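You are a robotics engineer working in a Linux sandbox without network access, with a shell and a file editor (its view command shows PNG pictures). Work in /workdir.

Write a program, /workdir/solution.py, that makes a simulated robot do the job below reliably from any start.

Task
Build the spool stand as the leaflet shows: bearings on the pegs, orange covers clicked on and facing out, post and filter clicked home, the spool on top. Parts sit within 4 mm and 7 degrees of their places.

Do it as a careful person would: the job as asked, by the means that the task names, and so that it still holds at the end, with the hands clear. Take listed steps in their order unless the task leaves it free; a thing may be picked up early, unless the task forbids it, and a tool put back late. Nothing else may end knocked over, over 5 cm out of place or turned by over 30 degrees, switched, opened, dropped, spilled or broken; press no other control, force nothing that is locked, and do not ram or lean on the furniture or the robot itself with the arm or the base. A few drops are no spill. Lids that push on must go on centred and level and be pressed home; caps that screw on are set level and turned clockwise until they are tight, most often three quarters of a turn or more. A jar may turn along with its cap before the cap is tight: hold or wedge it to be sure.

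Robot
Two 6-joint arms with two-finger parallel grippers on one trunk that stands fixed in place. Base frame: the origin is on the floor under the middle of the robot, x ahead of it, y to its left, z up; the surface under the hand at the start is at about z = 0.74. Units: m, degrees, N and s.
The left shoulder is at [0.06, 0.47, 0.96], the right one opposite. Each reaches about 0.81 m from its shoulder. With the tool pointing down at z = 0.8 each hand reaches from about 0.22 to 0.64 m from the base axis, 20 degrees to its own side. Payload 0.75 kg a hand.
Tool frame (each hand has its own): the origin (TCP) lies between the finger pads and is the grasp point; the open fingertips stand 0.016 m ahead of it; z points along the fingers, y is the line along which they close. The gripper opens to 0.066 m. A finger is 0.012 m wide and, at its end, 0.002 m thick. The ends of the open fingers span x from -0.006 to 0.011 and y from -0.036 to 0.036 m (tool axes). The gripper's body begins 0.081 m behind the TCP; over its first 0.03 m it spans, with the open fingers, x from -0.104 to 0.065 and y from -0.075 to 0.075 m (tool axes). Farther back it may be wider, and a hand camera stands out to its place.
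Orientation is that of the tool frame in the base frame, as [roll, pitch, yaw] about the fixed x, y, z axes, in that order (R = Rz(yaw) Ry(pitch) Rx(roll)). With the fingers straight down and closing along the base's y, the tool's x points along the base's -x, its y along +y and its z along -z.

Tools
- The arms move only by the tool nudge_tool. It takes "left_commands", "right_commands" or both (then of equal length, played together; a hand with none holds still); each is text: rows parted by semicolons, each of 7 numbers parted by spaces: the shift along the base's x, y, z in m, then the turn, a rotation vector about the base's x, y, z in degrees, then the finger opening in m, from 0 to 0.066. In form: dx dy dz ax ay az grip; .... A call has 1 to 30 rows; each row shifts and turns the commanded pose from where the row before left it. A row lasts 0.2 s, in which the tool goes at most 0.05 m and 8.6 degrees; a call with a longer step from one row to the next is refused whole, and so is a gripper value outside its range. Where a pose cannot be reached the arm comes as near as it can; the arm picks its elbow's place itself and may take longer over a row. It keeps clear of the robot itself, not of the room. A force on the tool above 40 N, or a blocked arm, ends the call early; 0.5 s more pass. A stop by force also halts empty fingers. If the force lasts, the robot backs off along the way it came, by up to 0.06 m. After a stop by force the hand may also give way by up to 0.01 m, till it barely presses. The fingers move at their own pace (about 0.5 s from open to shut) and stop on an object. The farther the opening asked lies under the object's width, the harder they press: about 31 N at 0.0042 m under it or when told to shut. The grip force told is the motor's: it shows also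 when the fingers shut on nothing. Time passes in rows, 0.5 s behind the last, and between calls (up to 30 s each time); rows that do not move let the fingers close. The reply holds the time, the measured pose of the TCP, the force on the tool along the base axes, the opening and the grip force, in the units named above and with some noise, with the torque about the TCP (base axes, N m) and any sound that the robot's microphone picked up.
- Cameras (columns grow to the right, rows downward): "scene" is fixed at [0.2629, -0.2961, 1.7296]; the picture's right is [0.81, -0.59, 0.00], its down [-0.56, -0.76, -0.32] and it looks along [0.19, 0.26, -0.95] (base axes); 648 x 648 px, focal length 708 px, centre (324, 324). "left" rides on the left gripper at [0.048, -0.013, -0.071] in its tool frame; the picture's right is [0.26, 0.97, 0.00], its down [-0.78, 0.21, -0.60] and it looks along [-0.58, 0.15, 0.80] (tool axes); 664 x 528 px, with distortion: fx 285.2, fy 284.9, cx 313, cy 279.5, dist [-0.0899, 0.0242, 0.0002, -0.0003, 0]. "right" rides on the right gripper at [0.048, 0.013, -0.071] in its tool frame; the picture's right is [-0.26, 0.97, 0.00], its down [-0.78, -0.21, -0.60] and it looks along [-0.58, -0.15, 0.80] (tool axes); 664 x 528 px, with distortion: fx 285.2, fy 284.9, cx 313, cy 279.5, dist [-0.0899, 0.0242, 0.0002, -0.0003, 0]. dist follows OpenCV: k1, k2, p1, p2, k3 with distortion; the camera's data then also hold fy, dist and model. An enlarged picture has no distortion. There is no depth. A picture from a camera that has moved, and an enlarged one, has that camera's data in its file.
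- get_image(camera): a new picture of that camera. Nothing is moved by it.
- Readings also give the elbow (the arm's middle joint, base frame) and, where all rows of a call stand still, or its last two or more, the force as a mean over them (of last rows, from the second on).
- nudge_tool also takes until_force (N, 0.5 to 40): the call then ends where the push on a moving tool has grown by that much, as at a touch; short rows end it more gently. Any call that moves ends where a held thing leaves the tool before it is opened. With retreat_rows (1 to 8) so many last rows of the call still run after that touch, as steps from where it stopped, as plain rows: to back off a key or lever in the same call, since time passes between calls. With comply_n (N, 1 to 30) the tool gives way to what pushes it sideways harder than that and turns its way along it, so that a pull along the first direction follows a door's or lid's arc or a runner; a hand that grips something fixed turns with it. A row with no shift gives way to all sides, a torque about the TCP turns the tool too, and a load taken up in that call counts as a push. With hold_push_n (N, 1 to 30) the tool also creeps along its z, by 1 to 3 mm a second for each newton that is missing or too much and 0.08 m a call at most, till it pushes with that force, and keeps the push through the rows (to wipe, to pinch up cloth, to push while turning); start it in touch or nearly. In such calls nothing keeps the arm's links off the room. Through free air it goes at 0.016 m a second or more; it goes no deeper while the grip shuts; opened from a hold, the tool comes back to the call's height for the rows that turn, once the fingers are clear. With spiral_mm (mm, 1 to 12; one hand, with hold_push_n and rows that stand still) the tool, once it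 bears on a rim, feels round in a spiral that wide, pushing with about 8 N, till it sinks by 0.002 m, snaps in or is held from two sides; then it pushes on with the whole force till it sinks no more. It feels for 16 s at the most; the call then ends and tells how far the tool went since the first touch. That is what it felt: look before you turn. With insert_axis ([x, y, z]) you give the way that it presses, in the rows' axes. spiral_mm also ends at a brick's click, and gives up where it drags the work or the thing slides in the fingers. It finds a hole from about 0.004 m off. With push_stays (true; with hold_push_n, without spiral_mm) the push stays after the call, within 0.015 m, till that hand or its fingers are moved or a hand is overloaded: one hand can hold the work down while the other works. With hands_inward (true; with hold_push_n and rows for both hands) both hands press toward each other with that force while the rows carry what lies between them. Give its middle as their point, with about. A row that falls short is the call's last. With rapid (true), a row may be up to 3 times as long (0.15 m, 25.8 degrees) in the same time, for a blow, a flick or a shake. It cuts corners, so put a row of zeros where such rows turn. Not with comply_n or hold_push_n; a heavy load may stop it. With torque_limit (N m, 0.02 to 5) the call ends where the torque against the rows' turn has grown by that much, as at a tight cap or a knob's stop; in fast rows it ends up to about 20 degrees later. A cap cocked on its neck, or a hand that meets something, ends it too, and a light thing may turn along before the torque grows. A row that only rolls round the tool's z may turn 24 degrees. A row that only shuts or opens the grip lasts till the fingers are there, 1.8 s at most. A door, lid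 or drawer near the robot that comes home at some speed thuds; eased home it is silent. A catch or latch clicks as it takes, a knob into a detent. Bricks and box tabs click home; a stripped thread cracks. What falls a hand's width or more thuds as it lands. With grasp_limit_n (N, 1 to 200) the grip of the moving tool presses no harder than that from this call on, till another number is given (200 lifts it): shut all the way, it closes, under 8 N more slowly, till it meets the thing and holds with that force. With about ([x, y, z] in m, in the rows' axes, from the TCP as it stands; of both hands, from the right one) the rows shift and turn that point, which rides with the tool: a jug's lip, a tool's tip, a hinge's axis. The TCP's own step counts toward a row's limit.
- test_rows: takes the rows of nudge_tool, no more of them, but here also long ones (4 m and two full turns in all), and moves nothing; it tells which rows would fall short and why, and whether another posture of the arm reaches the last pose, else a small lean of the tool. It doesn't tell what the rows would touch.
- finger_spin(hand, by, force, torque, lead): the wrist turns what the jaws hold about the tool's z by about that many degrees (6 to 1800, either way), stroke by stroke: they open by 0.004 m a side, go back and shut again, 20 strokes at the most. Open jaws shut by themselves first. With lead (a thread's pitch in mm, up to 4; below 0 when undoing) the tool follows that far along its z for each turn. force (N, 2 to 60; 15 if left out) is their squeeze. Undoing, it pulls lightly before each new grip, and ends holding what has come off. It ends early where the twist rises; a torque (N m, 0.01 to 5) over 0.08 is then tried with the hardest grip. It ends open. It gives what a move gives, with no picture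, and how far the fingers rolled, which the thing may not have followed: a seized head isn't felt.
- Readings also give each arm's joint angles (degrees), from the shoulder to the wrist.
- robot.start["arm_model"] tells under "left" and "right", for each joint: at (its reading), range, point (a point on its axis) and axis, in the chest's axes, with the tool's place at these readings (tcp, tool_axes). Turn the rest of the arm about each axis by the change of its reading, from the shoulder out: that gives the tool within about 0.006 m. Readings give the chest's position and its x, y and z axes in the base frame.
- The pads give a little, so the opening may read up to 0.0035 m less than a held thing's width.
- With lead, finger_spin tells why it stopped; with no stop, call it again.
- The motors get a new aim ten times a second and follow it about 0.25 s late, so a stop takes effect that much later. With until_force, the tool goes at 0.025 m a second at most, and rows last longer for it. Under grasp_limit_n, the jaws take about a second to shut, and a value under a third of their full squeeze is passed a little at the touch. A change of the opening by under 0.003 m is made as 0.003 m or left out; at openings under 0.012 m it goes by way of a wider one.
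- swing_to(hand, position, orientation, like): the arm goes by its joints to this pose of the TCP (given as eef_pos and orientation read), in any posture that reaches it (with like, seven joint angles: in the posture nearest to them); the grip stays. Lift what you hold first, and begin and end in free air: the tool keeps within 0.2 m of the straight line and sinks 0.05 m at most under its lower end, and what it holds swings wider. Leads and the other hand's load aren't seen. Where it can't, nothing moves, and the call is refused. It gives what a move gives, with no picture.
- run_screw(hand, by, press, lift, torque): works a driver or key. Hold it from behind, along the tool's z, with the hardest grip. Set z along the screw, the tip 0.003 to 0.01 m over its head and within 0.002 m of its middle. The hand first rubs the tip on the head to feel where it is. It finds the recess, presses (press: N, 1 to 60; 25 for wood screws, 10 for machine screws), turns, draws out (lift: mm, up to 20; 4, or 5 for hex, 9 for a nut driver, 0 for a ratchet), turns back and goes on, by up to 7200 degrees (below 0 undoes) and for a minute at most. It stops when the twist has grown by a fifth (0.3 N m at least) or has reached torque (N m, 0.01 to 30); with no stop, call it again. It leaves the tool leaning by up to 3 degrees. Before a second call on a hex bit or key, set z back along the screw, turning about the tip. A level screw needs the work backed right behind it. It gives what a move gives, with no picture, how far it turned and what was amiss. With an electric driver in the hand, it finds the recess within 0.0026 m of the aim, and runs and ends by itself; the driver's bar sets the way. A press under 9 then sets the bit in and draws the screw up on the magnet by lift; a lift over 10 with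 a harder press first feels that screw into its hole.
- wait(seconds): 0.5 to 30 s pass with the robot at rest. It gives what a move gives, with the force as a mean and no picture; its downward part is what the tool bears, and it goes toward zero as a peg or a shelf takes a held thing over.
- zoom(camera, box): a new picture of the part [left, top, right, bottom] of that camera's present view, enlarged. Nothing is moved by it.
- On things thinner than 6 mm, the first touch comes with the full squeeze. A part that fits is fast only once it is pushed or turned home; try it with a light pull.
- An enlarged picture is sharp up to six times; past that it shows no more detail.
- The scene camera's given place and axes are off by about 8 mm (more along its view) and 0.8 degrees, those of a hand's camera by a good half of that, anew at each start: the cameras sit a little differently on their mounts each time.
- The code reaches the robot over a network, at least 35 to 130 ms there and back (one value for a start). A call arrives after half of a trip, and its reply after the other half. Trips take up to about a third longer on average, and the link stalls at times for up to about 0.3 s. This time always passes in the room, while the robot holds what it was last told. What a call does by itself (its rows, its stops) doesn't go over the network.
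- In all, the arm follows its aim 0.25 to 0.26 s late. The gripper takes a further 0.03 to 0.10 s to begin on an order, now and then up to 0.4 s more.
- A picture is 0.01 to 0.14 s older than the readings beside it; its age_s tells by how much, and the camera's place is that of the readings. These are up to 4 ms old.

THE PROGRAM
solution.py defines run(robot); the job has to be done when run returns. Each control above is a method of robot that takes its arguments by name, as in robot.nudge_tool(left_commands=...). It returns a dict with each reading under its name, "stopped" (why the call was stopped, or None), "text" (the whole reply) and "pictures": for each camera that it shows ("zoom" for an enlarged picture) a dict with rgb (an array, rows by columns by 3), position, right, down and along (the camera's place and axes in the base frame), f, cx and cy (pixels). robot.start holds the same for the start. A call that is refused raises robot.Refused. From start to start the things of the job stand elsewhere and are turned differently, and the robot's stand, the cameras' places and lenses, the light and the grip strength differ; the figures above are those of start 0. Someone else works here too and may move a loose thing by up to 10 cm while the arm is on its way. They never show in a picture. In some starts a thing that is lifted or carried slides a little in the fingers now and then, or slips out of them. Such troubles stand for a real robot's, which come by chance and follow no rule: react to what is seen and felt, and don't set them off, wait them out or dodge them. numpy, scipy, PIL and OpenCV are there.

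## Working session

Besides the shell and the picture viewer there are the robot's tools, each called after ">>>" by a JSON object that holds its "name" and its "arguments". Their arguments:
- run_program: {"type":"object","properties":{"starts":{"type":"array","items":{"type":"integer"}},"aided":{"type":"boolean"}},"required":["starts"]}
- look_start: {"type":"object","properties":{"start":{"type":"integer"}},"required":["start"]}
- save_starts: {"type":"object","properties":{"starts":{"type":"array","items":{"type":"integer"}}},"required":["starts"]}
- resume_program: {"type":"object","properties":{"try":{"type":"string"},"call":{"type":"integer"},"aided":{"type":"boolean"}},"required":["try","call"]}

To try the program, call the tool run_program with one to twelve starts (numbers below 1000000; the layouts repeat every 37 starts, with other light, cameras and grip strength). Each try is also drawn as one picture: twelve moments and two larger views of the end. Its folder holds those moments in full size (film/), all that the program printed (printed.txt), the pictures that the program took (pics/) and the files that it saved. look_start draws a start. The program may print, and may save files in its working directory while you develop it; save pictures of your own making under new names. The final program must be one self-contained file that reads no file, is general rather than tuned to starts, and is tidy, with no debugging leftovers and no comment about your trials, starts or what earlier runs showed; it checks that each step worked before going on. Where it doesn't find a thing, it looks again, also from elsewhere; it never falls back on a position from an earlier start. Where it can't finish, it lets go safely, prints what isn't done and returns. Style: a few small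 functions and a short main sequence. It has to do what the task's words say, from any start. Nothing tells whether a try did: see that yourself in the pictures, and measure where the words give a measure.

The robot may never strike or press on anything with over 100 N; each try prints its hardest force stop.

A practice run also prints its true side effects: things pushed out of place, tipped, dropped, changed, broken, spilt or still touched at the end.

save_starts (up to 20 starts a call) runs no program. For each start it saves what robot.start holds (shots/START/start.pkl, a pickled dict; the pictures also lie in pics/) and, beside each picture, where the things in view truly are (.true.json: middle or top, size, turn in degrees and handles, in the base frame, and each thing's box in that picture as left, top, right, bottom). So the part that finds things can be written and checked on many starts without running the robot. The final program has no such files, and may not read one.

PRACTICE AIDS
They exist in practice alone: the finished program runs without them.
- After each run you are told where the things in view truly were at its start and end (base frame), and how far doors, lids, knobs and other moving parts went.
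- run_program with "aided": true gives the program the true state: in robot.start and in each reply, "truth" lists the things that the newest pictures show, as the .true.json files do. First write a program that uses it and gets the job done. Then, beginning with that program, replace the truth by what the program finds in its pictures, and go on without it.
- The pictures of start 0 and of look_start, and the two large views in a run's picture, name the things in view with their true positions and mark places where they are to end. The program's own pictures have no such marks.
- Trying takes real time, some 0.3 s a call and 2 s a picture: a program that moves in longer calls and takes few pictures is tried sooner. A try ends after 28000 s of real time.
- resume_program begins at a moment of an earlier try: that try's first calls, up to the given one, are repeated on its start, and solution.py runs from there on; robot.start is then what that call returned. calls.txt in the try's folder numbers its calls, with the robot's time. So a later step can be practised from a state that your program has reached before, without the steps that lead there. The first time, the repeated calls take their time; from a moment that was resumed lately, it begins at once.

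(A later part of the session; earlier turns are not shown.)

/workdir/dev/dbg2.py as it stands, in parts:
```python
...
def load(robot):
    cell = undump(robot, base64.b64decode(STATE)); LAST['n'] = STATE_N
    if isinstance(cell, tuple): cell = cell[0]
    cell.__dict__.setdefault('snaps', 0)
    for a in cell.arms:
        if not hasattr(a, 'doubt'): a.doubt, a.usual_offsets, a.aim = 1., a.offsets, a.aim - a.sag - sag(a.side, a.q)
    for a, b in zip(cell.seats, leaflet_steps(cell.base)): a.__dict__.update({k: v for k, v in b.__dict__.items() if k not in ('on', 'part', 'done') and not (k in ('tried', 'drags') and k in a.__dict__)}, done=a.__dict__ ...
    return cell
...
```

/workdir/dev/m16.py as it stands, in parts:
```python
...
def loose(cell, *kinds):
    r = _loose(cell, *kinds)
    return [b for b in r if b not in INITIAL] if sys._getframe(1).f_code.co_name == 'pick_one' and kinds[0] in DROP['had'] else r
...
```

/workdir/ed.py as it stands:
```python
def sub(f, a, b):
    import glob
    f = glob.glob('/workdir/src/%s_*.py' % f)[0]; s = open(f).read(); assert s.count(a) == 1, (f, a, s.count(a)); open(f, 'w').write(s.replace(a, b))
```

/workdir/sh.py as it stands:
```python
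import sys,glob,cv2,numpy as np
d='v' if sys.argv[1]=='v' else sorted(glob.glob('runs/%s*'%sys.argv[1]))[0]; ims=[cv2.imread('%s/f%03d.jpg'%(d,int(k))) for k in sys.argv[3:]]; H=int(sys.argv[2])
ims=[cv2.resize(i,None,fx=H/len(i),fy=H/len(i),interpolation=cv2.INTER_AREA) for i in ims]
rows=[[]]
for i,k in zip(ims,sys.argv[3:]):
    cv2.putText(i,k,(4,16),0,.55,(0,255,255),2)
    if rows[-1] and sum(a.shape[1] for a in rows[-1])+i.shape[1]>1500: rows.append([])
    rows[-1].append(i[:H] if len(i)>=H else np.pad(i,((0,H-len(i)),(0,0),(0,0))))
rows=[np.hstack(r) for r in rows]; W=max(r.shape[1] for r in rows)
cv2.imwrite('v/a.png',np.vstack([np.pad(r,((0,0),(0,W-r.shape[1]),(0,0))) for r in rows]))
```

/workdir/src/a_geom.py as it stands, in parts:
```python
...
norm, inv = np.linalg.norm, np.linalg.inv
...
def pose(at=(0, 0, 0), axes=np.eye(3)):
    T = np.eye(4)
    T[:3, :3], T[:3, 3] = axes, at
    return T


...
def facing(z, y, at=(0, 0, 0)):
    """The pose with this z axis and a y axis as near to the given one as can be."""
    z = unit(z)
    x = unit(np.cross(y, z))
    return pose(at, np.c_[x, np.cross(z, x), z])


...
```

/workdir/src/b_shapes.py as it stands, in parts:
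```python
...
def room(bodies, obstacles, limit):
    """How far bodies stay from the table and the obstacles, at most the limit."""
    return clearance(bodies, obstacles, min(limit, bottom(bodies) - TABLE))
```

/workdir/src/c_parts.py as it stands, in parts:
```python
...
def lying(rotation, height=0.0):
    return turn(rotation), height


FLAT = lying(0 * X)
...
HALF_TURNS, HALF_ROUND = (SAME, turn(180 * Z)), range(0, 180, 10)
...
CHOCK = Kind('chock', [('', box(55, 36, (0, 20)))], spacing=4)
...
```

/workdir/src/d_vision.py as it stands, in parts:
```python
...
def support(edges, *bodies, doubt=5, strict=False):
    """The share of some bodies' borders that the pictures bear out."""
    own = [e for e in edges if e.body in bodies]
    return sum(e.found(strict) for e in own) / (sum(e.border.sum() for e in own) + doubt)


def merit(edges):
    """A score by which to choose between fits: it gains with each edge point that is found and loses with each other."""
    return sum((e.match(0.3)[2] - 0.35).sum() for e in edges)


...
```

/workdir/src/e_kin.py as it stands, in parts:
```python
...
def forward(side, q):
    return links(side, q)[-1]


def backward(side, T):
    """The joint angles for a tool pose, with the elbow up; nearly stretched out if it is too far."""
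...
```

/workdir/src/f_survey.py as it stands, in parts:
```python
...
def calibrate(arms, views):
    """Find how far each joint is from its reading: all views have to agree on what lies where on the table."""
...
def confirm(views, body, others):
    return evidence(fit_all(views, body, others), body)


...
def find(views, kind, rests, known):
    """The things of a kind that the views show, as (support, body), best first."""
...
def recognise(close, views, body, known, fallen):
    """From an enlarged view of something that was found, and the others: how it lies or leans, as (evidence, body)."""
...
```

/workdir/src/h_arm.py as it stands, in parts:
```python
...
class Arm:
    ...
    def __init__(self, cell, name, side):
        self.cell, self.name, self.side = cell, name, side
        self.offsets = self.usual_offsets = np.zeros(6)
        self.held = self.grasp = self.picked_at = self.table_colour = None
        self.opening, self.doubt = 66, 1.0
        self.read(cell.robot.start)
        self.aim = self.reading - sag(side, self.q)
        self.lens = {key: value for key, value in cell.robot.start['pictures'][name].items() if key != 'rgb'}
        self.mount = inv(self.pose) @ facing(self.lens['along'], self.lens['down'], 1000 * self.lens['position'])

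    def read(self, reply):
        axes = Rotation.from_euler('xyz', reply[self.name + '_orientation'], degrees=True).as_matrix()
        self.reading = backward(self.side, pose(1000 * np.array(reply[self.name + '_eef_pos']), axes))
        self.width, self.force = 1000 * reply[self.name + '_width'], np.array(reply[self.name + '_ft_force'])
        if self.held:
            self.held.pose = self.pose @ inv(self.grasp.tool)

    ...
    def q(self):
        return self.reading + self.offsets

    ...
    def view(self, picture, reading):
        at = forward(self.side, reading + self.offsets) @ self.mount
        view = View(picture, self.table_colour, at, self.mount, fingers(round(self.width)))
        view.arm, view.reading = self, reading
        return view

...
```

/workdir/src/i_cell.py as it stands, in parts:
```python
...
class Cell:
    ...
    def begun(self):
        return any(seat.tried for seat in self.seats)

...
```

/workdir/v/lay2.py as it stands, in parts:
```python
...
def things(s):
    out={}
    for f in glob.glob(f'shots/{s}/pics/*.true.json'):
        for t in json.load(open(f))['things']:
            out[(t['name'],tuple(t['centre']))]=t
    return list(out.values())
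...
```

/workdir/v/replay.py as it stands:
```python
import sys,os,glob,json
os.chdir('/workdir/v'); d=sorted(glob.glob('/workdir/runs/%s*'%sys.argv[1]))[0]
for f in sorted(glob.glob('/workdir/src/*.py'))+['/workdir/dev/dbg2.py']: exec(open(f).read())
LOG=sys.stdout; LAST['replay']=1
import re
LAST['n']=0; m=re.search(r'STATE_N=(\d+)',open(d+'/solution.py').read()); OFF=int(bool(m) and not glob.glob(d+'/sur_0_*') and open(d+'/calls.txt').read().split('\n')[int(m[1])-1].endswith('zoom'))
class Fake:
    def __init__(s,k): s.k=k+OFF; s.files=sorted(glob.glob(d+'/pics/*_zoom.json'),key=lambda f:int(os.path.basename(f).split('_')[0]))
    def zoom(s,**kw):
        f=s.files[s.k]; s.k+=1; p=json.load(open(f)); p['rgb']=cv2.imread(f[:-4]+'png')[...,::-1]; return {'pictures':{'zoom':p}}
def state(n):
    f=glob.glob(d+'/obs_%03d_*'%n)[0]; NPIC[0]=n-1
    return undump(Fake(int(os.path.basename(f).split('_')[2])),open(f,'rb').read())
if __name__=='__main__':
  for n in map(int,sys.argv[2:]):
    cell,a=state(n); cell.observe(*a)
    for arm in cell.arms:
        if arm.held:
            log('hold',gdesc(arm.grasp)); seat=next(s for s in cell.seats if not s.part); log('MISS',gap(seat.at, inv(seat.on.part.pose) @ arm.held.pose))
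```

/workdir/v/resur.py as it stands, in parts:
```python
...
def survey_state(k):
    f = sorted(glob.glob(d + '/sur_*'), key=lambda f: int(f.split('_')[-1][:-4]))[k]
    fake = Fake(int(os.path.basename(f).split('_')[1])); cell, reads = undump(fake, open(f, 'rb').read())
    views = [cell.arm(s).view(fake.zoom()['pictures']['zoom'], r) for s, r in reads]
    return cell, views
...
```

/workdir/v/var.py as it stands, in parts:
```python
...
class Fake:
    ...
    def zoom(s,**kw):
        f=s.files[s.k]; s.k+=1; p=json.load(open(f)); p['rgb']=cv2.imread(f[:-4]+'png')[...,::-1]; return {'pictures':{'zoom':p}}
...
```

```bash
cd /workdir && cat dev/dbg2.py && cat dev/m14.py && cat dev/m16.py && cat ov.sh lg.sh && cat v/t60.py && ls runs | tail -40
```

```text
# ---- development harness
import pickle, io, time, base64, traceback, sys
cv2.setNumThreads(1); np.set_printoptions(suppress=True, precision=1, linewidth=220)
LOG = open('log.txt', 'w'); T0 = time.process_time(); NPIC = [0]; G = globals(); LAST = {}
def log(*a): print('%4d %5.0f' % (LAST.get('n', 0), time.process_time() - T0), *a, file=LOG, flush=True)
STAND = PEDESTAL
class Proxy:
    def __init__(s, r): s.r = r; s.start = r.start; s.Refused = r.Refused
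    def __getattr__(s, k):
        def f(**kw):
            rep = getattr(s.r, k)(**kw); LAST['n'] = LAST.get('n', 0) + 1
            if k == 'zoom': LAST['zoom'] = LAST.get('zoom', 0) + 1
            if 'truth' in rep and k in ('zoom', 'get_image'): LAST['truth'] = rep['truth']
            if k not in ('zoom', 'get_image'):
                for l in rep['text'].split('\n'):
                    if 'joints allow' not in l and not l.startswith(('t:', 'stops so', 'left_', 'right_', 'chest', 'left joints', 'right joints', 'left joint', 'right joint')) and l.strip(): log('   >', l[:200])
            return rep
        return f
def overlay(view, edges):
    im = np.ascontiguousarray((np.clip(view.rgb * .62, 0, 1) ** .7 * 255).astype(np.uint8))
    for e in edges:
        if e.view is not view or not e.count: continue
        world, off, w, _ = e.match(0.3)
        for u, k in zip(view.project(world)[0], w):
            cv2.circle(im, tuple(int(round(a * 16)) for a in np.clip(u, -999, 9999)), 14, (255, 0, 255) if k > .4 else (0, 0, 255), -1, cv2.LINE_AA, 4)
    return im
def show(edges, groups, what):
    NPIC[0] += 1; name = 'f%03d' % NPIC[0]; views = list(dict.fromkeys(e.view for e in edges))[:2]
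    if views:
        ims = [overlay(v, edges) for v in views]; h = max(i.shape[0] for i in ims)
        cv2.imwrite(name + '.jpg', np.hstack([np.pad(i, ((0, h - len(i)), (0, 0), (0, 0))) for i in ims])[..., ::-1], [1, 88])
    log('  fit', name, what, ' '.join('%s %.2f' % (getattr(b.shape, 'name', 'fing')[:3], support(edges, b)) for b in dict.fromkeys(e.body for e in edges)),
        *['%s%s' % ('+'.join(getattr(m, 'arm', None) and m.arm.name[0].upper() or getattr(m.shape, 'name', 'f')[:3] for m in g.members[:1]), str(g.total).replace('  ', ' ')) for g in groups if abs(g.total).max() > .8])
_fit = fit
def fit(views, bodies, groups, reach, others=()):
    edges = _fit(views, bodies, groups, reach, others); caller = sys._getframe(1).f_code.co_name
    if caller in ('observe', 'learn_camera'): show(edges, groups, '')
    return edges
_observe = Cell.observe
def observe(cell, *a):
    if not LAST.get('replay'): dump((cell, a), 'obs_%03d_%d_%d.pkl' % (NPIC[0] + 1, LAST.get('zoom', 0), LAST['n']))
    r = _observe(cell, *a)
    if 'truth' in LAST: pickle.dump((LAST['truth'], [(e.side, e.reading, e.offsets, e.usual_offsets) for e in a[0]], cell.base.part.pose), open('true_%03d.pkl' % NPIC[0], 'wb'))
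    return r
Cell.observe = observe
MOVES = open('moves.txt', 'w'); _send = Arm.send
def send(s, aims, *a, **k):
    before = s.reading; r = _send(s, aims, *a, **k)
    print(s.side, int(bool(s.held) and s.held.shape is SPOOL), *np.r_[before, s.aim, s.reading, s.force].round(3), file=MOVES, flush=True); return r
Arm.send = send
def wrap(owner, name, after=None):
    f = getattr(owner, name) if owner else G[name]
    def g(*a, **k):
        r = f(*a, **k)
        after(r, *a)
        return r
    setattr(owner, name, g) if owner else G.__setitem__(name, g)
wrap(Arm, 'travel', lambda r, s, goal: log(' travel', s.name, goal[:3, 3], 'miss', gap(goal, s.pose), 'q', s.q.round()))
wrap(Arm, 'slide', lambda r, s, goal, *a: log(' slide', s.name, goal[:3, 3], 'miss', gap(goal, s.pose), 'F', s.force))
wrap(Arm, 'settle', lambda r, s, goal, tol, tries=8, spot=SAME, *a: log(' settle', s.name, r, 'miss', gap(goal, s.pose @ spot), 'F', s.force))
wrap(Arm, 'grip', lambda r, s, o: log(' grip', s.name, o, '%.1f' % s.width, 'F', s.force))
def gdesc(g): return 'None' if g is None else 'at %s z %s y %s w %.0f tw %s' % (g.tool[:3, 3], g.tool[:3, 2], g.tool[:3, 1], g.width, g.twist)
wrap(None, 'route', lambda r, h, c, seat, *a: log("route", seat.kind.name, '%.1f' % r[0], *([r[1][0], gdesc(r[1][1]), '=>', gdesc(r[1][2])] if r[1] else [])))
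wrap(None, 'check_hold', lambda r, arm: log('  hold', arm.name, gdesc(arm.grasp)))
wrap(None, 'calibrate', lambda r, arms, v: log('offsets', *[a.offsets for a in arms]))
wrap(None, 'gauge', lambda r, arm, seat, part, reach: log('MISS', gap(seat.at, inv(seat.on.part.pose) @ part.pose), 'tilt %.0f %.0f' % (angle(part.pose[:3, 2], Z), angle(seat.on.part.pose[:3, 2], Z))))
def idx(seat): return CELL[0].seats.index(seat)
CELL = []
wrap(None, 'fetch', lambda r, cell, seat: save(cell, 'held%d' % idx(seat)))
wrap(None, 'start_in', lambda r, arm, seat: save(arm.cell, 'in%d' % idx(seat)))
wrap(None, 'mount', lambda r, cell, seat: (log('DONE', idx(seat), seat.kind.name), save(cell, 'done%d' % idx(seat))))
def after_survey(r, cell, *a):
    log('SURVEY', *['%s%s' % (b.shape.name[:4], b.middle.round()) for b in cell.things if b not in cell.stand()[1:]]); save(cell, 'survey')
wrap(Cell, 'survey', after_survey)
wrap(None, 'find', lambda r, views, kind, rests, known: log('  find', kind.name, len(rests), *['%.2f%s' % (s, b.middle.round()) for s, b in r[:6]]))
wrap(None, 'set_down', lambda r, arm: log('SET DOWN', arm.name))
_round = Cell.look_round
def look_round(cell, arm, posts):
    views = _round(cell, arm, posts); LAST['views'] = views if arm.side < 0 else LAST['views'] + views
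    if arm.side > 0: dump((cell, [(v.arm.side, v.reading) for v in LAST['views']]), 'sur_%d_%d.pkl' % (LAST['zoom'] - len(LAST['views']), LAST['n']))
    return views
Cell.look_round = look_round
MAXT = [99]
def _init(s, m):
    Exception.__init__(s, m); log('TROUBLE', m, '<', sys._getframe(1).f_code.co_name, '<', sys._getframe(2).f_code.co_name); tru(); MAXT[0] -= 1
    if MAXT[0] == 0: save(CELL[0], 'stop'); snap(CELL[0], None); raise RuntimeError('dev stop')
Trouble.__init__ = _init
_Cell = Cell.__init__
def _cell(s, robot):
    if STATE: s.__dict__.update(load(robot).__dict__); [setattr(a, 'cell', s) for a in s.arms]
    else: _Cell(s, robot)
    CELL.append(s)
Cell.__init__ = _cell
experiment = run
def tru(names=None):
    for t in LAST.get('truth', []):
        if names is None or any(n in t['name'] for n in names): log('   T', t['name'], np.array(t['centre']) * 1e3, t.get('yaw'), t.get('tilt'), t.get('foot_top_z'))
class Pk(pickle.Pickler):
    def persistent_id(s, o):
        if isinstance(o, Proxy): return 'ROBOT'
        if isinstance(o, (Shape, type)) or o is PEDESTAL: return next((k for k, v in G.items() if v is o), None)
def dump(what, name):
    b = io.BytesIO(); Pk(b).dump(what); open(name, 'wb').write(b.getvalue())
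def save(cell, tag): dump(cell, 'state_%s_%d.pkl' % (tag, LAST['n']))
def undump(robot, data):
    class Up(pickle.Unpickler):
        def persistent_load(s, k): return robot if k == 'ROBOT' else G[k]
    r = Up(io.BytesIO(data)).load(); c = r[0] if isinstance(r, tuple) else r
    if not hasattr(c, 'neighbour'): c.neighbour = Body(NEIGHBOUR, pose(-110 * Y) @ c.fixed[-1].pose if len(c.fixed) > 1 else SAME)
    return r
def load(robot):
    cell = undump(robot, base64.b64decode(STATE)); LAST['n'] = STATE_N
    if isinstance(cell, tuple): cell = cell[0]
    cell.__dict__.setdefault('snaps', 0)
    for a in cell.arms:
        if not hasattr(a, 'doubt'): a.doubt, a.usual_offsets, a.aim = 1., a.offsets, a.aim - a.sag - sag(a.side, a.q)
    for a, b in zip(cell.seats, leaflet_steps(cell.base)): a.__dict__.update({k: v for k, v in b.__dict__.items() if k not in ('on', 'part', 'done') and not (k in ('tried', 'drags') and k in a.__dict__)}, done=a.__dict__.get('done', bool(a.part)))
    return cell
def run(robot):
    robot = Proxy(robot)
    try: experiment(robot)
    except Exception as e: log('dev stop' if 'dev stop' in str(e) else traceback.format_exc()); print(repr(e))
def snap(cell, points, names=None):
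    ims = [overlay(a.look(points), []) for a in cell.arms]; tru(names); h = max(i.shape[0] for i in ims)
    NPIC[0] += 1; log('  snap f%03d' % NPIC[0])
    cv2.imwrite('f%03d.jpg' % NPIC[0], np.hstack([np.pad(i, ((0, h - len(i)), (0, 0), (0, 0))) for i in ims])[..., ::-1], [1, 88])
wrap(Arm, 'bear_down', lambda r, s, goal, spot, force: log(' bear', force, 'miss', gap(goal, s.pose), 'F', s.force))

wrap(None, 'recognise', lambda r, close, views, body, known, *a: (log('  recognise', body.shape.name, body.middle.round(), '-> %.2f' % r[0], r[1].middle.round(), 'up', r[1].pose[2, :3], 'x', r[1].pose[:2, 0]), Edges(close, r[1], known).count and show([Edges(close, r[1], known).scan(1)], [], 'close')))
_drag = drag
def drag(cell, part): log('DRAG', part.middle); _drag(cell, part)
MAXT[0] = 14
MAXT[0] = 70
DROP = {'n': -1, 'had': set()}; INITIAL = []; TRUE = {}; RNG = []
_follow = Arm.follow
def follow(s, stops, learn=1.0):
    names = [f.name for f in traceback.extract_stack()]
    if s.held and not s.other.held and ('travel' in names or 'pick' in names) and 'free_hands' not in names and DROP['n'] > 0:
        DROP['n'] -= 1
        if DROP['n'] == 0 or names[-3] == 'carry':
            DROP['n'] = -1; DROP['had'].add(s.held.shape)
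            path = [s.q, *stops]; u = RNG[0].uniform(.05, .999) * len(stops); k = int(u)
            _follow(s, [*stops[:k], path[k] + (u - k) * (path[k + 1] - path[k])], learn); log('DROP', s.held.shape.name, s.held.middle)
            with contextlib.suppress(Trouble): held, s.held = s.held, None; s.grip(min(66, s.width + 6)); s.grip(s.opening)
            s.held = held; s.grip(0)
    return _follow(s, stops, learn)
Arm.follow = follow
_loose = Cell.loose
def loose(cell, *kinds):
    r = _loose(cell, *kinds)
    return [b for b in r if b not in INITIAL] if sys._getframe(1).f_code.co_name == 'pick_one' and kinds[0] in DROP['had'] else r
Cell.loose = loose
@contextlib.contextmanager
def virtual(seat):
    before = seat.on.part; seat.on.part = before or Body(seat.on.kind, seat.on.goal())
    try: yield
    finally: seat.on.part = before
_route = route
def route(h, c, seat, o):
    with virtual(seat): return _route(h, c, seat, o)
_picture = Arm.picture
def picture(s, points=None):
    r = _picture(s, points); TRUE.update({t['name']: t for t in LAST.get('truth', [])}); return r
Arm.picture = picture
_survey = Cell.survey
def survey(cell, farther=False):
    TRUE.clear(); _survey(cell, farther); pickle.dump(TRUE, open('truth_%d.pkl' % LAST['n'], 'wb'))
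    for t in TRUE.values():
        if INITIAL and DROP['kind'].name in t['name'] and all(norm(b.middle - np.array(t['centre']) * 1e3) > 12 for b in INITIAL if b in cell.things): log('TRUE', t['name'], np.array(t['centre']) * 1e3, t.get('yaw'), t.get('tilt'))
    for b in cell.things:
        if INITIAL and b not in INITIAL and b.shape is DROP['kind']: log('SEEN', b.shape.name, b.middle, b.pose[2, :3].round(2).tolist())
Cell.survey = survey
def carry(cell, seat):
    arm = fetch(cell, seat); part = arm.held
    with virtual(seat):
        arm.grasp = choose(placings(arm.side, [(0, arm.grasp.twin(t)) for t in part.shape.twins], seat, cell.obstacles(part), 1), 'offer')
        part.pose = arm.pose @ inv(arm.grasp.tool); goal = pose(45 * Z) @ seat.goal(seat.depth + 8) @ arm.grasp.tool
    cell.park(arm.other)
    if DROP['n'] < 0:
        log('RECOVERED', seat.kind.name); DROP['left'] -= 1
        if DROP['left'] == 0: return set_down(arm)
        DROP['n'] = 1
    arm.travel(goal)
def experiment(robot):
    cell = Cell(robot); RNG.append(np.random.default_rng(int(abs(robot.start['pictures']['left']['rgb'].sum()))))
    persist(cell, take_stock, tries=3); INITIAL.extend(cell.things)
    persist(cell, slide_base, handy_place(cell.base.part, cell.obstacles(cell.base.part)), tries=3)
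    if RNG[0].random() < .5: FILTER.pinches[-1] = (*FILTER.pinches[-1][:3], -0.2); log('RESULT zpinch')
    for k in [9, 8, 2, RNG[0].choice([0, 10])]:
        seat = cell.seats[k]; DROP.update(n=RNG[0].choice([2, 3, 3]), left=1 if k == 10 else 2, kind=seat.kind)
        log('RESULT', seat.kind.name, persist(cell, carry, seat, tries=7))
        if k < 10:
            with contextlib.suppress(Trouble): free_hands(cell, False); cell.survey()
#!/bin/bash
for d in /workdir/runs/$1_*; do echo "== ${d##*/} $(tail -n1 $d/printed.txt | cut -c1-80)"; grep -h "DROP\|RESULT\|RECOVERED\|TRUE\|SEEN\|DONE\|TROUBLE\|dev stop\|Error\|SET DOWN\|thud" $d/log.txt | sed 's/  */ /g' | cut -c1-${W:-130} | awk '/DONE/{printf "%s:%s ",$4,$1;d=1;next}{if(d)print ""; d=0; print}'; echo; done
#!/bin/bash
# lg.sh RUN[_startS] [from] [to] [all]: condensed log
f=$(ls -d /workdir/runs/$1*|head -1)/log.txt
if [ -n "$4" ]; then pat="joints allow\|stops so\|   T "; else pat="joints allow\|stops so\|settle\|  fit\|slide\|travel\|  hold\|   T \|  find"; fi
grep -v "$pat" $f | awk -v a=${2:-0} -v b=${3:-99999} '($1+0>=a && $1+0<=b) || $1+0==0' | sed 's/  */ /g' | cut -c1-${W:-170}
import sys
run_=sys.argv[1]; ks=sys.argv[2:]; sys.argv=['x',run_]
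exec(open('/workdir/v/resur.py').read())
def look_closer(self, views, body): return max((Edges(view, body, self.things) for view in views), key=lambda e: e.scale * (e.count / (e.whole + 1)) ** 2).view
Cell.look_closer=look_closer
for k in ks: redo(int(k))
047_start78
047_start81
048_start111
048_start112
048_start114
048_start116
048_start117
048_start119
048_start121
049_start123
049_start124
049_start126
049_start127
049_start128
049_start129
049_start130
050_start126
051_start129
051_start131
051_start132
051_start133
051_start135
051_start136
051_start137
053_start149
053_start151
054_start153
054_start155
054_start157
054_start159
054_start161
054_start163
054_start165
055_start150
055_start152
055_start154
055_start156
055_start158
055_start160
055_start162
```

```bash
cd /workdir && cat > _e.py <<'EOF'
from ed import sub
sub('g', """        tools = np.array([grasp.tool for grasp in choices])
        for grasp in self.tried:
            apart = np.min([norm((tools - twin @ grasp.tool) * [60, 60, 60, 1], axis=(1, 2)) for twin in self.kind.twins], 0)
            costs += np.exp(-apart / 40)
        return list(zip(costs, choices))
""", """        tools, failures = np.array([grasp.tool for grasp in choices]), np.zeros(len(choices))
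        for grasp in self.tried:
            apart = np.min([norm((tools - twin @ grasp.tool) * [60, 60, 60, 1], axis=(1, 2)) for twin in self.kind.twins], 0)
            failures += np.exp(-apart / 50)
        return list(zip(costs + failures ** 2, choices))
""")
sub('c', "rests=[lying(90 * X), lying(90 * Y)], twins=HALF_TURNS,", "rests=[lying(90 * X), lying(90 * Y), FLAT], twins=HALF_TURNS,")
EOF
python3 _e.py; cat v/resur.py; W=200 ./lg.sh 055_start154 0 99999 | grep -v "grip\|route" | head -90
```

```text
# resur.py RUN k : replay the k-th survey of a run
import sys
sys.argv, args = sys.argv[:2], sys.argv[2:]
exec(open('/workdir/v/replay.py').read().replace("__name__=='__main__'", 'False'))
def save(*a): pass
def survey_state(k):
    f = sorted(glob.glob(d + '/sur_*'), key=lambda f: int(f.split('_')[-1][:-4]))[k]
    fake = Fake(int(os.path.basename(f).split('_')[1])); cell, reads = undump(fake, open(f, 'rb').read())
    views = [cell.arm(s).view(fake.zoom()['pictures']['zoom'], r) for s, r in reads]
    return cell, views
wrap(None, 'confirm', lambda r, views, body, *a: sys._getframe(2).f_code.co_name in ('survey', 'follow_stand') and log('confirm', body.shape.name, '%.2f' % r, body.middle))
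def redo(k):
    cell, views = survey_state(k); cell.park = lambda arm: None
    cell.look_round = lambda arm, posts: [v for v in views if v.arm is arm]
    cell.survey(); return cell, views
if args and args[0].isdigit():
    for k in args:
        cell, views = redo(int(k))
        for n, v in enumerate(views): cv2.imwrite('f%03d.jpg' % n, overlay(v, [Edges(v, b, cell.things).scan(2) for b in cell.things if Edges(v, b, cell.things).count])[..., ::-1])
 24 13 offsets [-1.2 -0.2 -0.1 1.8 -0.4 -2. ] [ 0.8 -0.1 0. -2.7 -2.1 -3. ]
 26 33 recognise frame [306. 153. 750.] -> 0.86 [306. 153. 750.] up [-0. -0. 1.] x [-0.8 -0.6]
 28 34 recognise frame [428. -61. 750.] -> 0.81 [428. -62. 750.] up [-0. -0. 1.] x [ 0.1 -1. ]
 30 38 recognise cover [347. -47. 745.] -> 0.87 [347. -48. 745.] up [ 0. -0. 1.] x [0.1 1. ]
 32 39 recognise cover [ 307. -205. 744.] -> 0.85 [ 306. -205. 745.] up [0. 0. 1.] x [0.6 0.8]
 34 41 recognise filter [ 293. -328. 751.] -> 0.69 [ 293. -328. 751.] up [-1. -0. 0.] x [-0. -0.]
 36 46 recognise bearing [540. 7. 756.] -> 0.65 [540. 7. 756.] up [0. 0. 1.] x [ 1. -0.]
 38 47 recognise bearing [528. 57. 756.] -> 0.65 [528. 57. 756.] up [0. 0. 1.] x [1. 0.]
 41 47 recognise bearing [553. -45. 756.] -> 0.68 [553. -45. 756.] up [ 0. -0. 1.] x [0.3 0.9]
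 43 48 recognise bearing [566. -96. 756.] -> 0.65 [566. -96. 756.] up [ 0. -0. 1.] x [0.3 1. ]
 46 55 recognise post in its holder [ 381. -452. 777.] -> 0.76 [ 381. -453. 777.] up [ 0. -0. 1.] x [-0.2 1. ]
 46 55 SURVEY base[ 514. -273. 758.] choc[ 521. -481. 750.] spoo[ 521. -481. 817.] leaf[ 790. -215. 872.] rack[547. -20. 746.] fram[306. 153. 750.] fram[428. -62. 750.] cove[347. -48. 745.] cove[ 306.
 46 59 RESULT zpinch
 58 62 DROP filter [ 317.9 -279.5 811.8]
 61 62 TROUBLE the filter has slipped in the right hand < send < send
 65 62 TROUBLE the filter has slipped in the right hand < send < send
 109 79 recognise filter [ 335. -215. 751.] -> 0.33 [ 335. -217. 752.] up [0. 1. 0.] x [-0.6 -0.8]
 111 89 recognise filter [ 335. -215. 751.] -> 0.34 [ 335. -217. 752.] up [0. 1. 0.] x [-0.6 -0.8]
 111 89 SURVEY base[ 514. -274. 758.] choc[ 521. -481. 750.] spoo[ 521. -482. 817.] leaf[ 790. -215. 872.] rack[547. -20. 746.] fram[306. 153. 750.] fram[428. -61. 750.] cove[347. -47. 745.] cove[ 305
 111 89 TRUE dust filter [ 327. -215. 756.] -116.0 68
 111 89 TROUBLE a filter is not in sight < pick_one < fetch
 159 105 recognise filter [ 335. -215. 751.] -> 0.34 [ 335. -216. 752.] up [0. 1. 0.] x [-0.6 -0.8]
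 161 115 recognise filter [ 335. -217. 752.] -> 0.29 [ 339. -219. 757.] up [-0. -0. 1.] x [0.4 0.9]
 161 115 SURVEY base[ 514. -274. 758.] choc[ 521. -481. 750.] spoo[ 520. -481. 817.] leaf[ 790. -215. 872.] rack[546. -20. 746.] fram[306. 153. 750.] fram[428. -62. 750.] cove[347. -47. 745.] cove[ 30
 161 115 TRUE dust filter [ 327. -215. 756.] -116.0 68
 161 115 TROUBLE a filter is not in sight < pick_one < fetch
 209 131 recognise filter [ 335. -215. 751.] -> 0.32 [ 335. -217. 752.] up [0. 1. 0.] x [-0.6 -0.8]
 211 142 recognise filter [ 335. -217. 752.] -> 0.38 [ 335. -215. 751.] up [-1. -0. 0.] x [-0. 0.]
 211 142 SURVEY base[ 514. -274. 758.] choc[ 521. -481. 750.] spoo[ 521. -481. 817.] leaf[ 790. -215. 872.] rack[547. -20. 746.] fram[306. 153. 750.] fram[428. -61. 750.] cove[347. -47. 745.] cove[ 30
 211 142 TRUE dust filter [ 327. -215. 756.] -116.0 68
 211 142 TROUBLE a filter is not in sight < pick_one < fetch
 259 158 recognise filter [ 335. -215. 751.] -> 0.33 [ 335. -217. 752.] up [0. 1. 0.] x [-0.6 -0.8]
 261 169 recognise filter [ 335. -215. 751.] -> 0.34 [ 336. -217. 752.] up [0. 1. 0.] x [-0.6 -0.8]
 261 169 SURVEY base[ 514. -274. 758.] choc[ 521. -481. 750.] spoo[ 521. -482. 817.] leaf[ 790. -215. 872.] rack[547. -20. 746.] fram[306. 153. 750.] fram[428. -62. 750.] cove[347. -48. 745.] cove[ 30
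 261 169 TRUE dust filter [ 327. -215. 756.] -116.0 68
 261 169 TROUBLE a filter is not in sight < pick_one < fetch
 309 185 recognise filter [ 335. -215. 751.] -> 0.32 [ 335. -217. 752.] up [0. 1. 0.] x [-0.6 -0.8]
 311 196 recognise filter [ 334. -217. 752.] -> 0.41 [ 335. -215. 751.] up [-1. 0. 0.] x [-0. 0.]
 311 196 SURVEY base[ 514. -274. 758.] choc[ 521. -481. 750.] spoo[ 521. -481. 817.] leaf[ 790. -215. 872.] rack[547. -19. 746.] fram[306. 153. 750.] fram[428. -62. 750.] cove[347. -47. 745.] cove[ 30
 311 196 TRUE dust filter [ 327. -215. 756.] -116.0 68
 311 196 TROUBLE a filter is not in sight < pick_one < fetch
 359 269 recognise filter [ 336. -218. 751.] -> 0.34 [ 335. -217. 752.] up [0. 1. 0.] x [-0.6 -0.8]
 361 278 recognise filter [ 335. -218. 752.] -> 0.40 [ 335. -215. 751.] up [-1. -0. 0.] x [-0. 0.]
 361 278 SURVEY base[ 514. -274. 758.] choc[ 521. -481. 750.] spoo[ 521. -482. 817.] leaf[ 790. -215. 872.] rack[547. -20. 746.] fram[306. 153. 750.] fram[428. -62. 750.] cove[347. -48. 745.] cove[ 30
 361 278 TRUE dust filter [ 327. -215. 756.] -116.0 68
 361 278 TROUBLE a filter is not in sight < pick_one < fetch
 361 278 RESULT filter False
 393 287 recognise filter [ 334. -217. 751.] -> 0.35 [ 337. -217. 752.] up [0. 1. 0.] x [-0.6 -0.8]
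 395 292 recognise filter [ 335. -217. 752.] -> 0.34 [ 336. -217. 752.] up [0. 1. 0.] x [-0.5 -0.8]
 395 292 SURVEY base[ 514. -274. 758.] choc[ 521. -481. 750.] spoo[ 521. -481. 817.] leaf[ 790. -215. 872.] rack[547. -20. 746.] fram[306. 153. 750.] fram[428. -61. 750.] cove[347. -48. 745.] cove[ 30
 395 292 TRUE dust filter [ 327. -215. 756.] -116.0 68
 407 293 DROP post [ 397.1 -445.6 838. ]
 410 293 TROUBLE the post has slipped in the right hand < send < send
 414 293 TROUBLE the post has slipped in the right hand < send < send
 458 308 recognise filter [ 335. -215. 751.] -> 0.33 [ 336. -217. 752.] up [0. 1. 0.] x [-0.6 -0.8]
 460 326 recognise post in its holder [ 381. -452. 777.] -> 0.49 [ 381. -452. 777.] up [-0. 0. 1.] x [-0.2 1. ]
 462 334 recognise post in its holder [ 396. -450. 777.] -> 0.34 [ 381. -452. 777.] up [-0. 0. 1.] x [1. 0.2]
 465 345 recognise post in its holder [690. 491. 777.] -> 0.21 [690. 492. 777.] up [-0. 0. 1.] x [0. 1.]
 468 355 recognise filter [ 335. -215. 751.] -> 0.34 [ 335. -217. 752.] up [0. 1. 0.] x [-0.6 -0.8]
 470 391 recognise post [ 433. -432. 751.] -> 0.73 [ 433. -432. 748.] up [-0. 1. -0.] x [-0.7 0.7]
 472 401 recognise post [ 444. -200. 766.] -> 0.30 [ 452. -199. 766.] up [-1. -0. 0.] x [0. 0.]
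 474 406 recognise post [ 201. -298. 751.] -> 0.23 [ 196. -302. 748.] up [-0. 1. 0.] x [1. 0.]
 474 406 SURVEY base[ 514. -274. 758.] choc[ 521. -481. 750.] spoo[ 521. -481. 817.] leaf[ 790. -215. 872.] rack[547. -20. 746.] fram[306. 153. 750.] fram[428. -62. 750.] cove[347. -47. 745.] cove[ 30
 474 406 TRUE guide post [ 426. -430. 749.] 134.0 92
 474 406 TRUE post holder [ 374. -450. 749.] -80.0 0
 474 406 SEEN post [ 432.8 -432.2 748. ] [-0.0, 1.0, -0.0]
 534 411 RECOVERED post
 536 411 DROP post [ 527.5 -329.5 880.5]
 537 411 > heard: thud
 539 411 TROUBLE the post has slipped in the right hand < send < send
 543 411 TROUBLE the post has slipped in the right hand < send < send
 587 426 recognise filter [ 335. -216. 751.] -> 0.33 [ 335. -217. 752.] up [0. 1. 0.] x [-0.5 -0.8]
 589 446 recognise post in its holder [ 381. -452. 777.] -> 0.43 [ 381. -453. 777.] up [0. 0. 1.] x [-0.2 1. ]
 591 457 recognise post in its holder [ 560. -252. 792.] -> 0.12 [ 562. -256. 792.] up [-0. -0. 1.] x [0.8 0.6]
 594 468 recognise post in its holder [758. 458. 777.] -> 0.15 [802. 485. 777.] up [-0. -0. 1.] x [0. 1.]
 597 479 recognise filter [ 335. -217. 752.] -> 0.33 [ 335. -217. 752.] up [0. 1. 0.] x [-0.5 -0.8]
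 599 517 recognise post [ 573. -275. 763.] -> 0.79 [ 573. -275. 763.] up [-0. 1. 0.] x [-0.7 0.7]
 601 527 recognise post [ 453. -201. 763.] -> 0.30 [ 452. -199. 766.] up [-1. 0. 0.] x [0. 0.]
 603 532 recognise post [ 199. -265. 751.] -> 0.24 [ 196. -270. 748.] up [-0. 1. 0.] x [1. 0.]
 603 532 SURVEY base[ 514. -274. 758.] choc[ 521. -481. 750.] spoo[ 521. -483. 817.] leaf[ 790. -215. 872.] rack[547. -20. 746.] fram[306. 153. 750.] fram[428. -62. 750.] cove[347. -47. 745.] cove[ 30
 603 532 TRUE guide post [ 566. -274. 763.] -43.0 90
 603 532 TRUE post holder [ 374. -450. 749.] -80.0 0
 603 532 SEEN post [ 573.2 -275.3 763. ] [-0.0, 1.0, 0.0]
 657 535 RECOVERED post
 662 536 SET DOWN right
 662 536 RESULT post True
 694 545 recognise filter [ 334. -217. 751.] -> 0.33 [ 336. -217. 752.] up [0. 1. 0.] x [-0.5 -0.8]
 696 555 recognise post in its holder [ 381. -452. 777.] -> 0.46 [ 381. -452. 777.] up [ 0. -0. 1.] x [-0.2 1. ]
 698 561 recognise post in its holder [ 662. -266. 777.] -> 0.25 [ 689. -278. 777.] up [0. 0. 1.] x [-0.6 0.8]
 700 567 recognise filter [ 335. -217. 752.] -> 0.33 [ 336. -217. 752.] up [0. 1. 0.] x [-0.6 -0.8]
```

```bash
cd /workdir && cat v/replay.py v/crop.py; grep -n "fit" runs/055_start154/log.txt | sed -n 14,24p | cut -c1-150; ls runs/055_start154 | grep sur_
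```

```text
import sys,os,glob,json
os.chdir('/workdir/v'); d=sorted(glob.glob('/workdir/runs/%s*'%sys.argv[1]))[0]
for f in sorted(glob.glob('/workdir/src/*.py'))+['/workdir/dev/dbg2.py']: exec(open(f).read())
LOG=sys.stdout; LAST['replay']=1
import re
LAST['n']=0; m=re.search(r'STATE_N=(\d+)',open(d+'/solution.py').read()); OFF=int(bool(m) and not glob.glob(d+'/sur_0_*') and open(d+'/calls.txt').read().split('\n')[int(m[1])-1].endswith('zoom'))
class Fake:
    def __init__(s,k): s.k=k+OFF; s.files=sorted(glob.glob(d+'/pics/*_zoom.json'),key=lambda f:int(os.path.basename(f).split('_')[0]))
    def zoom(s,**kw):
        f=s.files[s.k]; s.k+=1; p=json.load(open(f)); p['rgb']=cv2.imread(f[:-4]+'png')[...,::-1]; return {'pictures':{'zoom':p}}
def state(n):
    f=glob.glob(d+'/obs_%03d_*'%n)[0]; NPIC[0]=n-1
    return undump(Fake(int(os.path.basename(f).split('_')[2])),open(f,'rb').read())
if __name__=='__main__':
  for n in map(int,sys.argv[2:]):
    cell,a=state(n); cell.observe(*a)
    for arm in cell.arms:
        if arm.held:
            log('hold',gdesc(arm.grasp)); seat=next(s for s in cell.seats if not s.part); log('MISS',gap(seat.at, inv(seat.on.part.pose) @ arm.held.pose))
# crop.py RUN k x y z half [colour]
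import sys
A=sys.argv[1:]; sys.argv=['x',A[0]]
exec(open('/workdir/v/resur.py').read())
cell,views=survey_state(int(A[1]))
ims=[]
for v in views:
    u,dp=v.project(np.array(A[2:5],float))
    if (u>10).all() and (u<v.size-10).all() and not v.fingers.hides(v.mount[:3,3],apply(v.mount@inv(v.pose),[np.array(A[2:5],float)]))[0]:
        col=[]
        for im in [overlay(v,[])]+[np.uint8(np.dstack([v.likeness(c)]*3)*255) for c in A[6:]]:
            h=int(float(A[5])*v.f/dp); im=np.pad(im,((h,h),(h,h),(0,0))); w=u.astype(int)+h
            col.append(cv2.resize(im[w[1]-h:w[1]+h,w[0]-h:w[0]+h],(170,170)))
        ims.append((dp,np.vstack(col)))
cv2.imwrite(os.environ.get('O','a.png'),np.hstack([i for _,i in sorted(ims,key=lambda a:a[0])[:7]])[...,::-1])
66:  50    61   fit f014  fil 0.94
69:  53    62   fit f015  fil 0.87
74:  57    62   fit f016  fil 0.89
144: 109    79   fit f017 close fil 0.25
148: 111    89   fit f018 close fil 0.23
199: 159   105   fit f019 close fil 0.25
203: 161   115   fit f020 close fil 0.18
254: 209   131   fit f021 close fil 0.25
258: 211   142   fit f022 close fil 0.28
309: 259   158   fit f023 close fil 0.20
313: 261   169   fit f024 close fil 0.23
sur_0_24.pkl
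sur_104_307.pkl
sur_124_357.pkl
sur_144_391.pkl
sur_160_456.pkl
sur_204_585.pkl
sur_248_692.pkl
sur_24_107.pkl
sur_268_770.pkl
sur_300_858.pkl
sur_325_914.pkl
sur_341_984.pkl
sur_365_1042.pkl
sur_389_1100.pkl
sur_412_1156.pkl
sur_438_1221.pkl
sur_44_157.pkl
sur_463_1281.pkl
sur_64_207.pkl
sur_84_257.pkl
```

```bash
cd /workdir && python3 sh.py 055_start154 420 17 22
```

```text
(no output)
```

View /workdir/v/a.png

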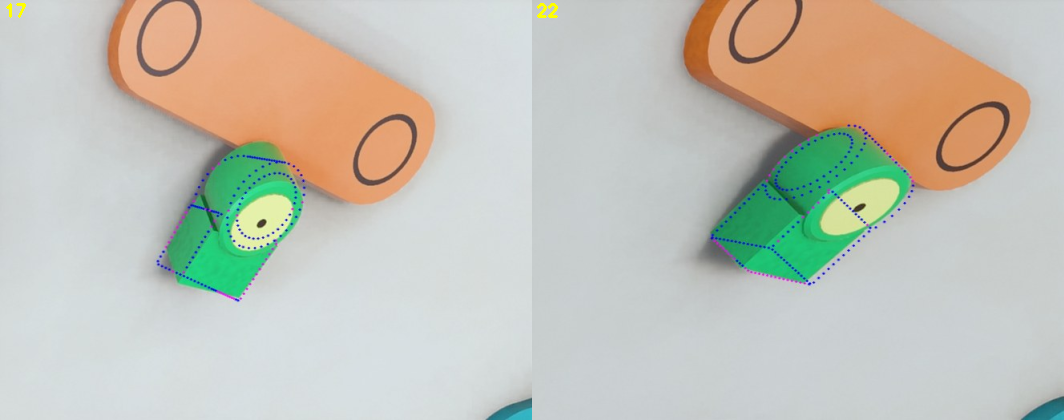

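```bash
cd /workdir && cat > v/t62.py <<'EOF'
# t62.py RUN k kindname j : replay recognise with the j-th real close view after the k-th survey
import sys
run_,k_,kn,j_=sys.argv[1:5]; sys.argv=['x',run_]
exec(open('/workdir/v/resur.py').read())
cell,views=survey_state(int(k_)); kind=G[kn]
if not cell.begun(): calibrate(cell.arms,views)
def close_view(j):
    cell.robot.k+=j; p=cell.robot.zoom()['pictures']['zoom']; cell.robot.k-=j+1
    C=facing(p['along'],p['down'],1000*np.array(p['position']))
    best=None
    for arm in cell.arms:
        for v in views:
            if v.arm is arm:
                d_=norm(v.pose[:3,3]-C[:3,3])
                if best is None or d_<best[0]: best=(d_,arm,v)
    _,arm,v=best
    # nominal mount from a survey view
    i=views.index(v); q=json.load(open(cell.robot.files[cell.robot.k-len(views)+i]))
    nominal=inv(forward(arm.side,v.reading))@facing(q['along'],q['down'],1000*np.array(q['position']))
    return arm.view(p,backward(arm.side,C@inv(nominal)))
close=close_view(int(j_))
for b in cell.loose(kind): 
    if confirm(views,b,cell.things)<kind.sure: cell.things.remove(b)
known=cell.known(CHOCK)
found=find(views,kind,kind.rests,known)
_pl=plausible
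def plausible(e,known):
    r=_pl(e,known)
    if sys._getframe(2).f_code.co_name=='best' or sys._getframe(1).f_code.co_name=='best': print('   ',r,'room %.1f'%room([e.body],known,0),'sup %.2f'%support([e],e.body),'merit %.0f'%merit([e]),e.body.middle,e.body.pose[2,:3].round(2).tolist())
    return r
t=time.process_time()
recognise(close,views,found[int(os.environ.get('C',0))][1],known,True); print(time.process_time()-t)
EOF
export OMP_NUM_THREADS=1 OPENBLAS_NUM_THREADS=1; python3 v/t62.py 055_start154 1 FILTER 1
```

```text
   0     4   find filter 3 0.42[ 335. -217.  752.]
    True room -0.0 sup 0.25 merit -16 [ 340.1 -219.4  757.3] [-0.0, 0.0, 1.0]
    True room -0.9 sup 0.30 merit -18 [ 335.5 -216.7  752. ] [0.0, 1.0, 0.0]
    True room 0.0 sup 0.24 merit -18 [ 341.1 -220.1  757.3] [0.0, -0.0, 1.0]
    False room -5.1 sup 0.86 merit 49 [ 334.8 -216.3  751.1] [0.0, 0.92, 0.39]
    False room -5.1 sup 0.86 merit 48 [ 334.8 -216.3  751.1] [0.0, 0.92, 0.39]
    False room -5.1 sup 0.86 merit 48 [ 334.8 -216.3  751.1] [0.0, 0.92, 0.39]
    False room -5.1 sup 0.86 merit 48 [ 334.8 -216.3  751.1] [0.0, 0.92, 0.39]
    False room -13.0 sup 0.22 merit -37 [ 335.5 -217.1  746.8] [0.01, 0.82, -0.57]
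    True room -2.1 sup 0.24 merit -17 [ 339.4 -218.6  755.8] [-0.04, -0.01, 1.0]
    True room 0.0 sup 0.19 merit -37 [ 339.9 -219.9  759.2] [0.0, 0.11, 0.99]
    False room -6.4 sup 0.17 merit -44 [ 339.4 -217.9  753.6] [0.03, 0.34, 0.94]
    False room -3.7 sup 0.25 merit -33 [ 339.2 -218.5  756.2] [-0.07, -0.22, 0.97]
    False room -3.6 sup 0.27 merit -32 [ 339.2 -218.5  756.2] [-0.06, -0.22, 0.97]
    False room -5.1 sup 0.86 merit 49 [ 334.8 -216.3  751.1] [0.0, 0.92, 0.39]
    False room -5.1 sup 0.87 merit 49 [ 334.8 -216.3  751.1] [0.0, 0.92, 0.39]
    False room -5.1 sup 0.86 merit 48 [ 334.8 -216.3  751.1] [0.0, 0.92, 0.39]
    False room -5.1 sup 0.86 merit 49 [ 334.8 -216.3  751.1] [0.0, 0.92, 0.39]
    False room -5.1 sup 0.86 merit 49 [ 334.8 -216.3  751.1] [0.0, 0.92, 0.39]
    True room -2.5 sup 0.24 merit -31 [ 342.  -219.8  757.9] [0.05, -0.37, 0.93]
    True room 0.0 sup 0.20 merit -37 [ 340.  -219.7  758.8] [0.01, -0.11, 0.99]
    True room -0.6 sup 0.15 merit -41 [ 340.7 -219.8  758.3] [0.04, -0.13, 0.99]
    False room -3.7 sup 0.30 merit -14 [ 339.3 -218.6  756. ] [0.06, 0.21, 0.98]
    True room -3.0 sup 0.29 merit -14 [ 339.6 -218.8  755.9] [0.05, 0.12, 0.99]
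   0    10   recognise filter [ 335. -217.  752.] -> 0.36 [ 335. -217.  752.] up [0. 1. 0.] x [-0.6 -0.8]
   0    10   fit f001 close fil 0.30
5.822791149
```

```bash
cd /workdir && W=200 ./lg.sh 055_start154 1100 99999 | grep "spool\|spoo" | cut -c1-150 | head -30; ls runs/055_start154 | grep sur_ | sed 's/.pkl//' | sort -t_ -k3 -n | nl -v0
```

```text
1104 848 recognise spool [ 460. -458. 762.] -> 0.15 [ 422. -429. 817.] up [-0. 1. -0.] x [0.9 0.5]
1106 858 recognise spool [ 419. -413. 810.] -> 0.16 [ 400. -453. 817.] up [ 0. 1. -0.] x [0.2 1. ]
1108 868 recognise spool [ 402. -441. 817.] -> 0.12 [ 400. -454. 817.] up [-0. 1. 0.] x [-0. -1.]
1110 879 TRUE small spool [ 422. -454. 778.] -95.0 9
1110 879 TROUBLE a spool is not in sight < pick_one < fetch
1164 915 recognise spool [ 459. -457. 762.] -> 0.13 [ 399. -453. 817.] up [-0. 1. -0.] x [0.2 1. ]
1166 925 recognise spool [ 419. -412. 810.] -> 0.27 [ 447. -463. 763.] up [-0. 0. 1.] x [-0.9 0.3]
1168 936 recognise spool [ 403. -440. 817.] -> 0.22 [ 409. -443. 810.] up [-0.1 1. 0.1] x [-0.7 -0.7]
1175 960 TRUE small spool [ 422. -454. 778.] -95.0 9
1175 960 TROUBLE a spool is not in sight < pick_one < fetch
1225 995 recognise spool [ 453. -461. 762.] -> 0.28 [ 447. -461. 767.] up [ 0.1 -0. 1. ] x [ 0.1 -1. ]
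1227 1006 recognise spool [ 403. -441. 817.] -> 0.14 [ 401. -453. 817.] up [-0. 1. 0.] x [-0.2 -1. ]
1229 1017 recognise spool [ 419. -412. 817.] -> 0.28 [ 447. -463. 763.] up [ 0. -0. 1.] x [1. 0.1]
1235 1044 TRUE small spool [ 422. -454. 778.] -95.0 9
1235 1044 TROUBLE a spool is not in sight < pick_one < fetch
1285 1079 recognise spool [ 454. -461. 763.] -> 0.30 [ 447. -461. 767.] up [-0.1 -0. 1. ] x [0.9 0.4]
1287 1091 recognise spool [ 419. -411. 817.] -> 0.28 [ 448. -463. 763.] up [ 0. -0. 1.] x [ 0.8 -0.6]
1289 1101 recognise spool [ 402. -441. 817.] -> 0.12 [ 397. -452. 817.] up [-0. 1. -0.] x [-0.1 -1. ]
1291 1112 TRUE small spool [ 422. -454. 778.] -95.0 9
1291 1112 TROUBLE a spool is not in sight < pick_one < fetch
1291 1112 RESULT spool False
     0	sur_0_24
     1	sur_24_107
     2	sur_44_157
     3	sur_64_207
     4	sur_84_257
     5	sur_104_307
     6	sur_124_357
     7	sur_144_391
     8	sur_160_456
     9	sur_204_585
    10	sur_248_692
    11	sur_268_770
    12	sur_300_858
    13	sur_325_914
    14	sur_341_984
    15	sur_365_1042
    16	sur_389_1100
    17	sur_412_1156
    18	sur_438_1221
    19	sur_463_1281
```

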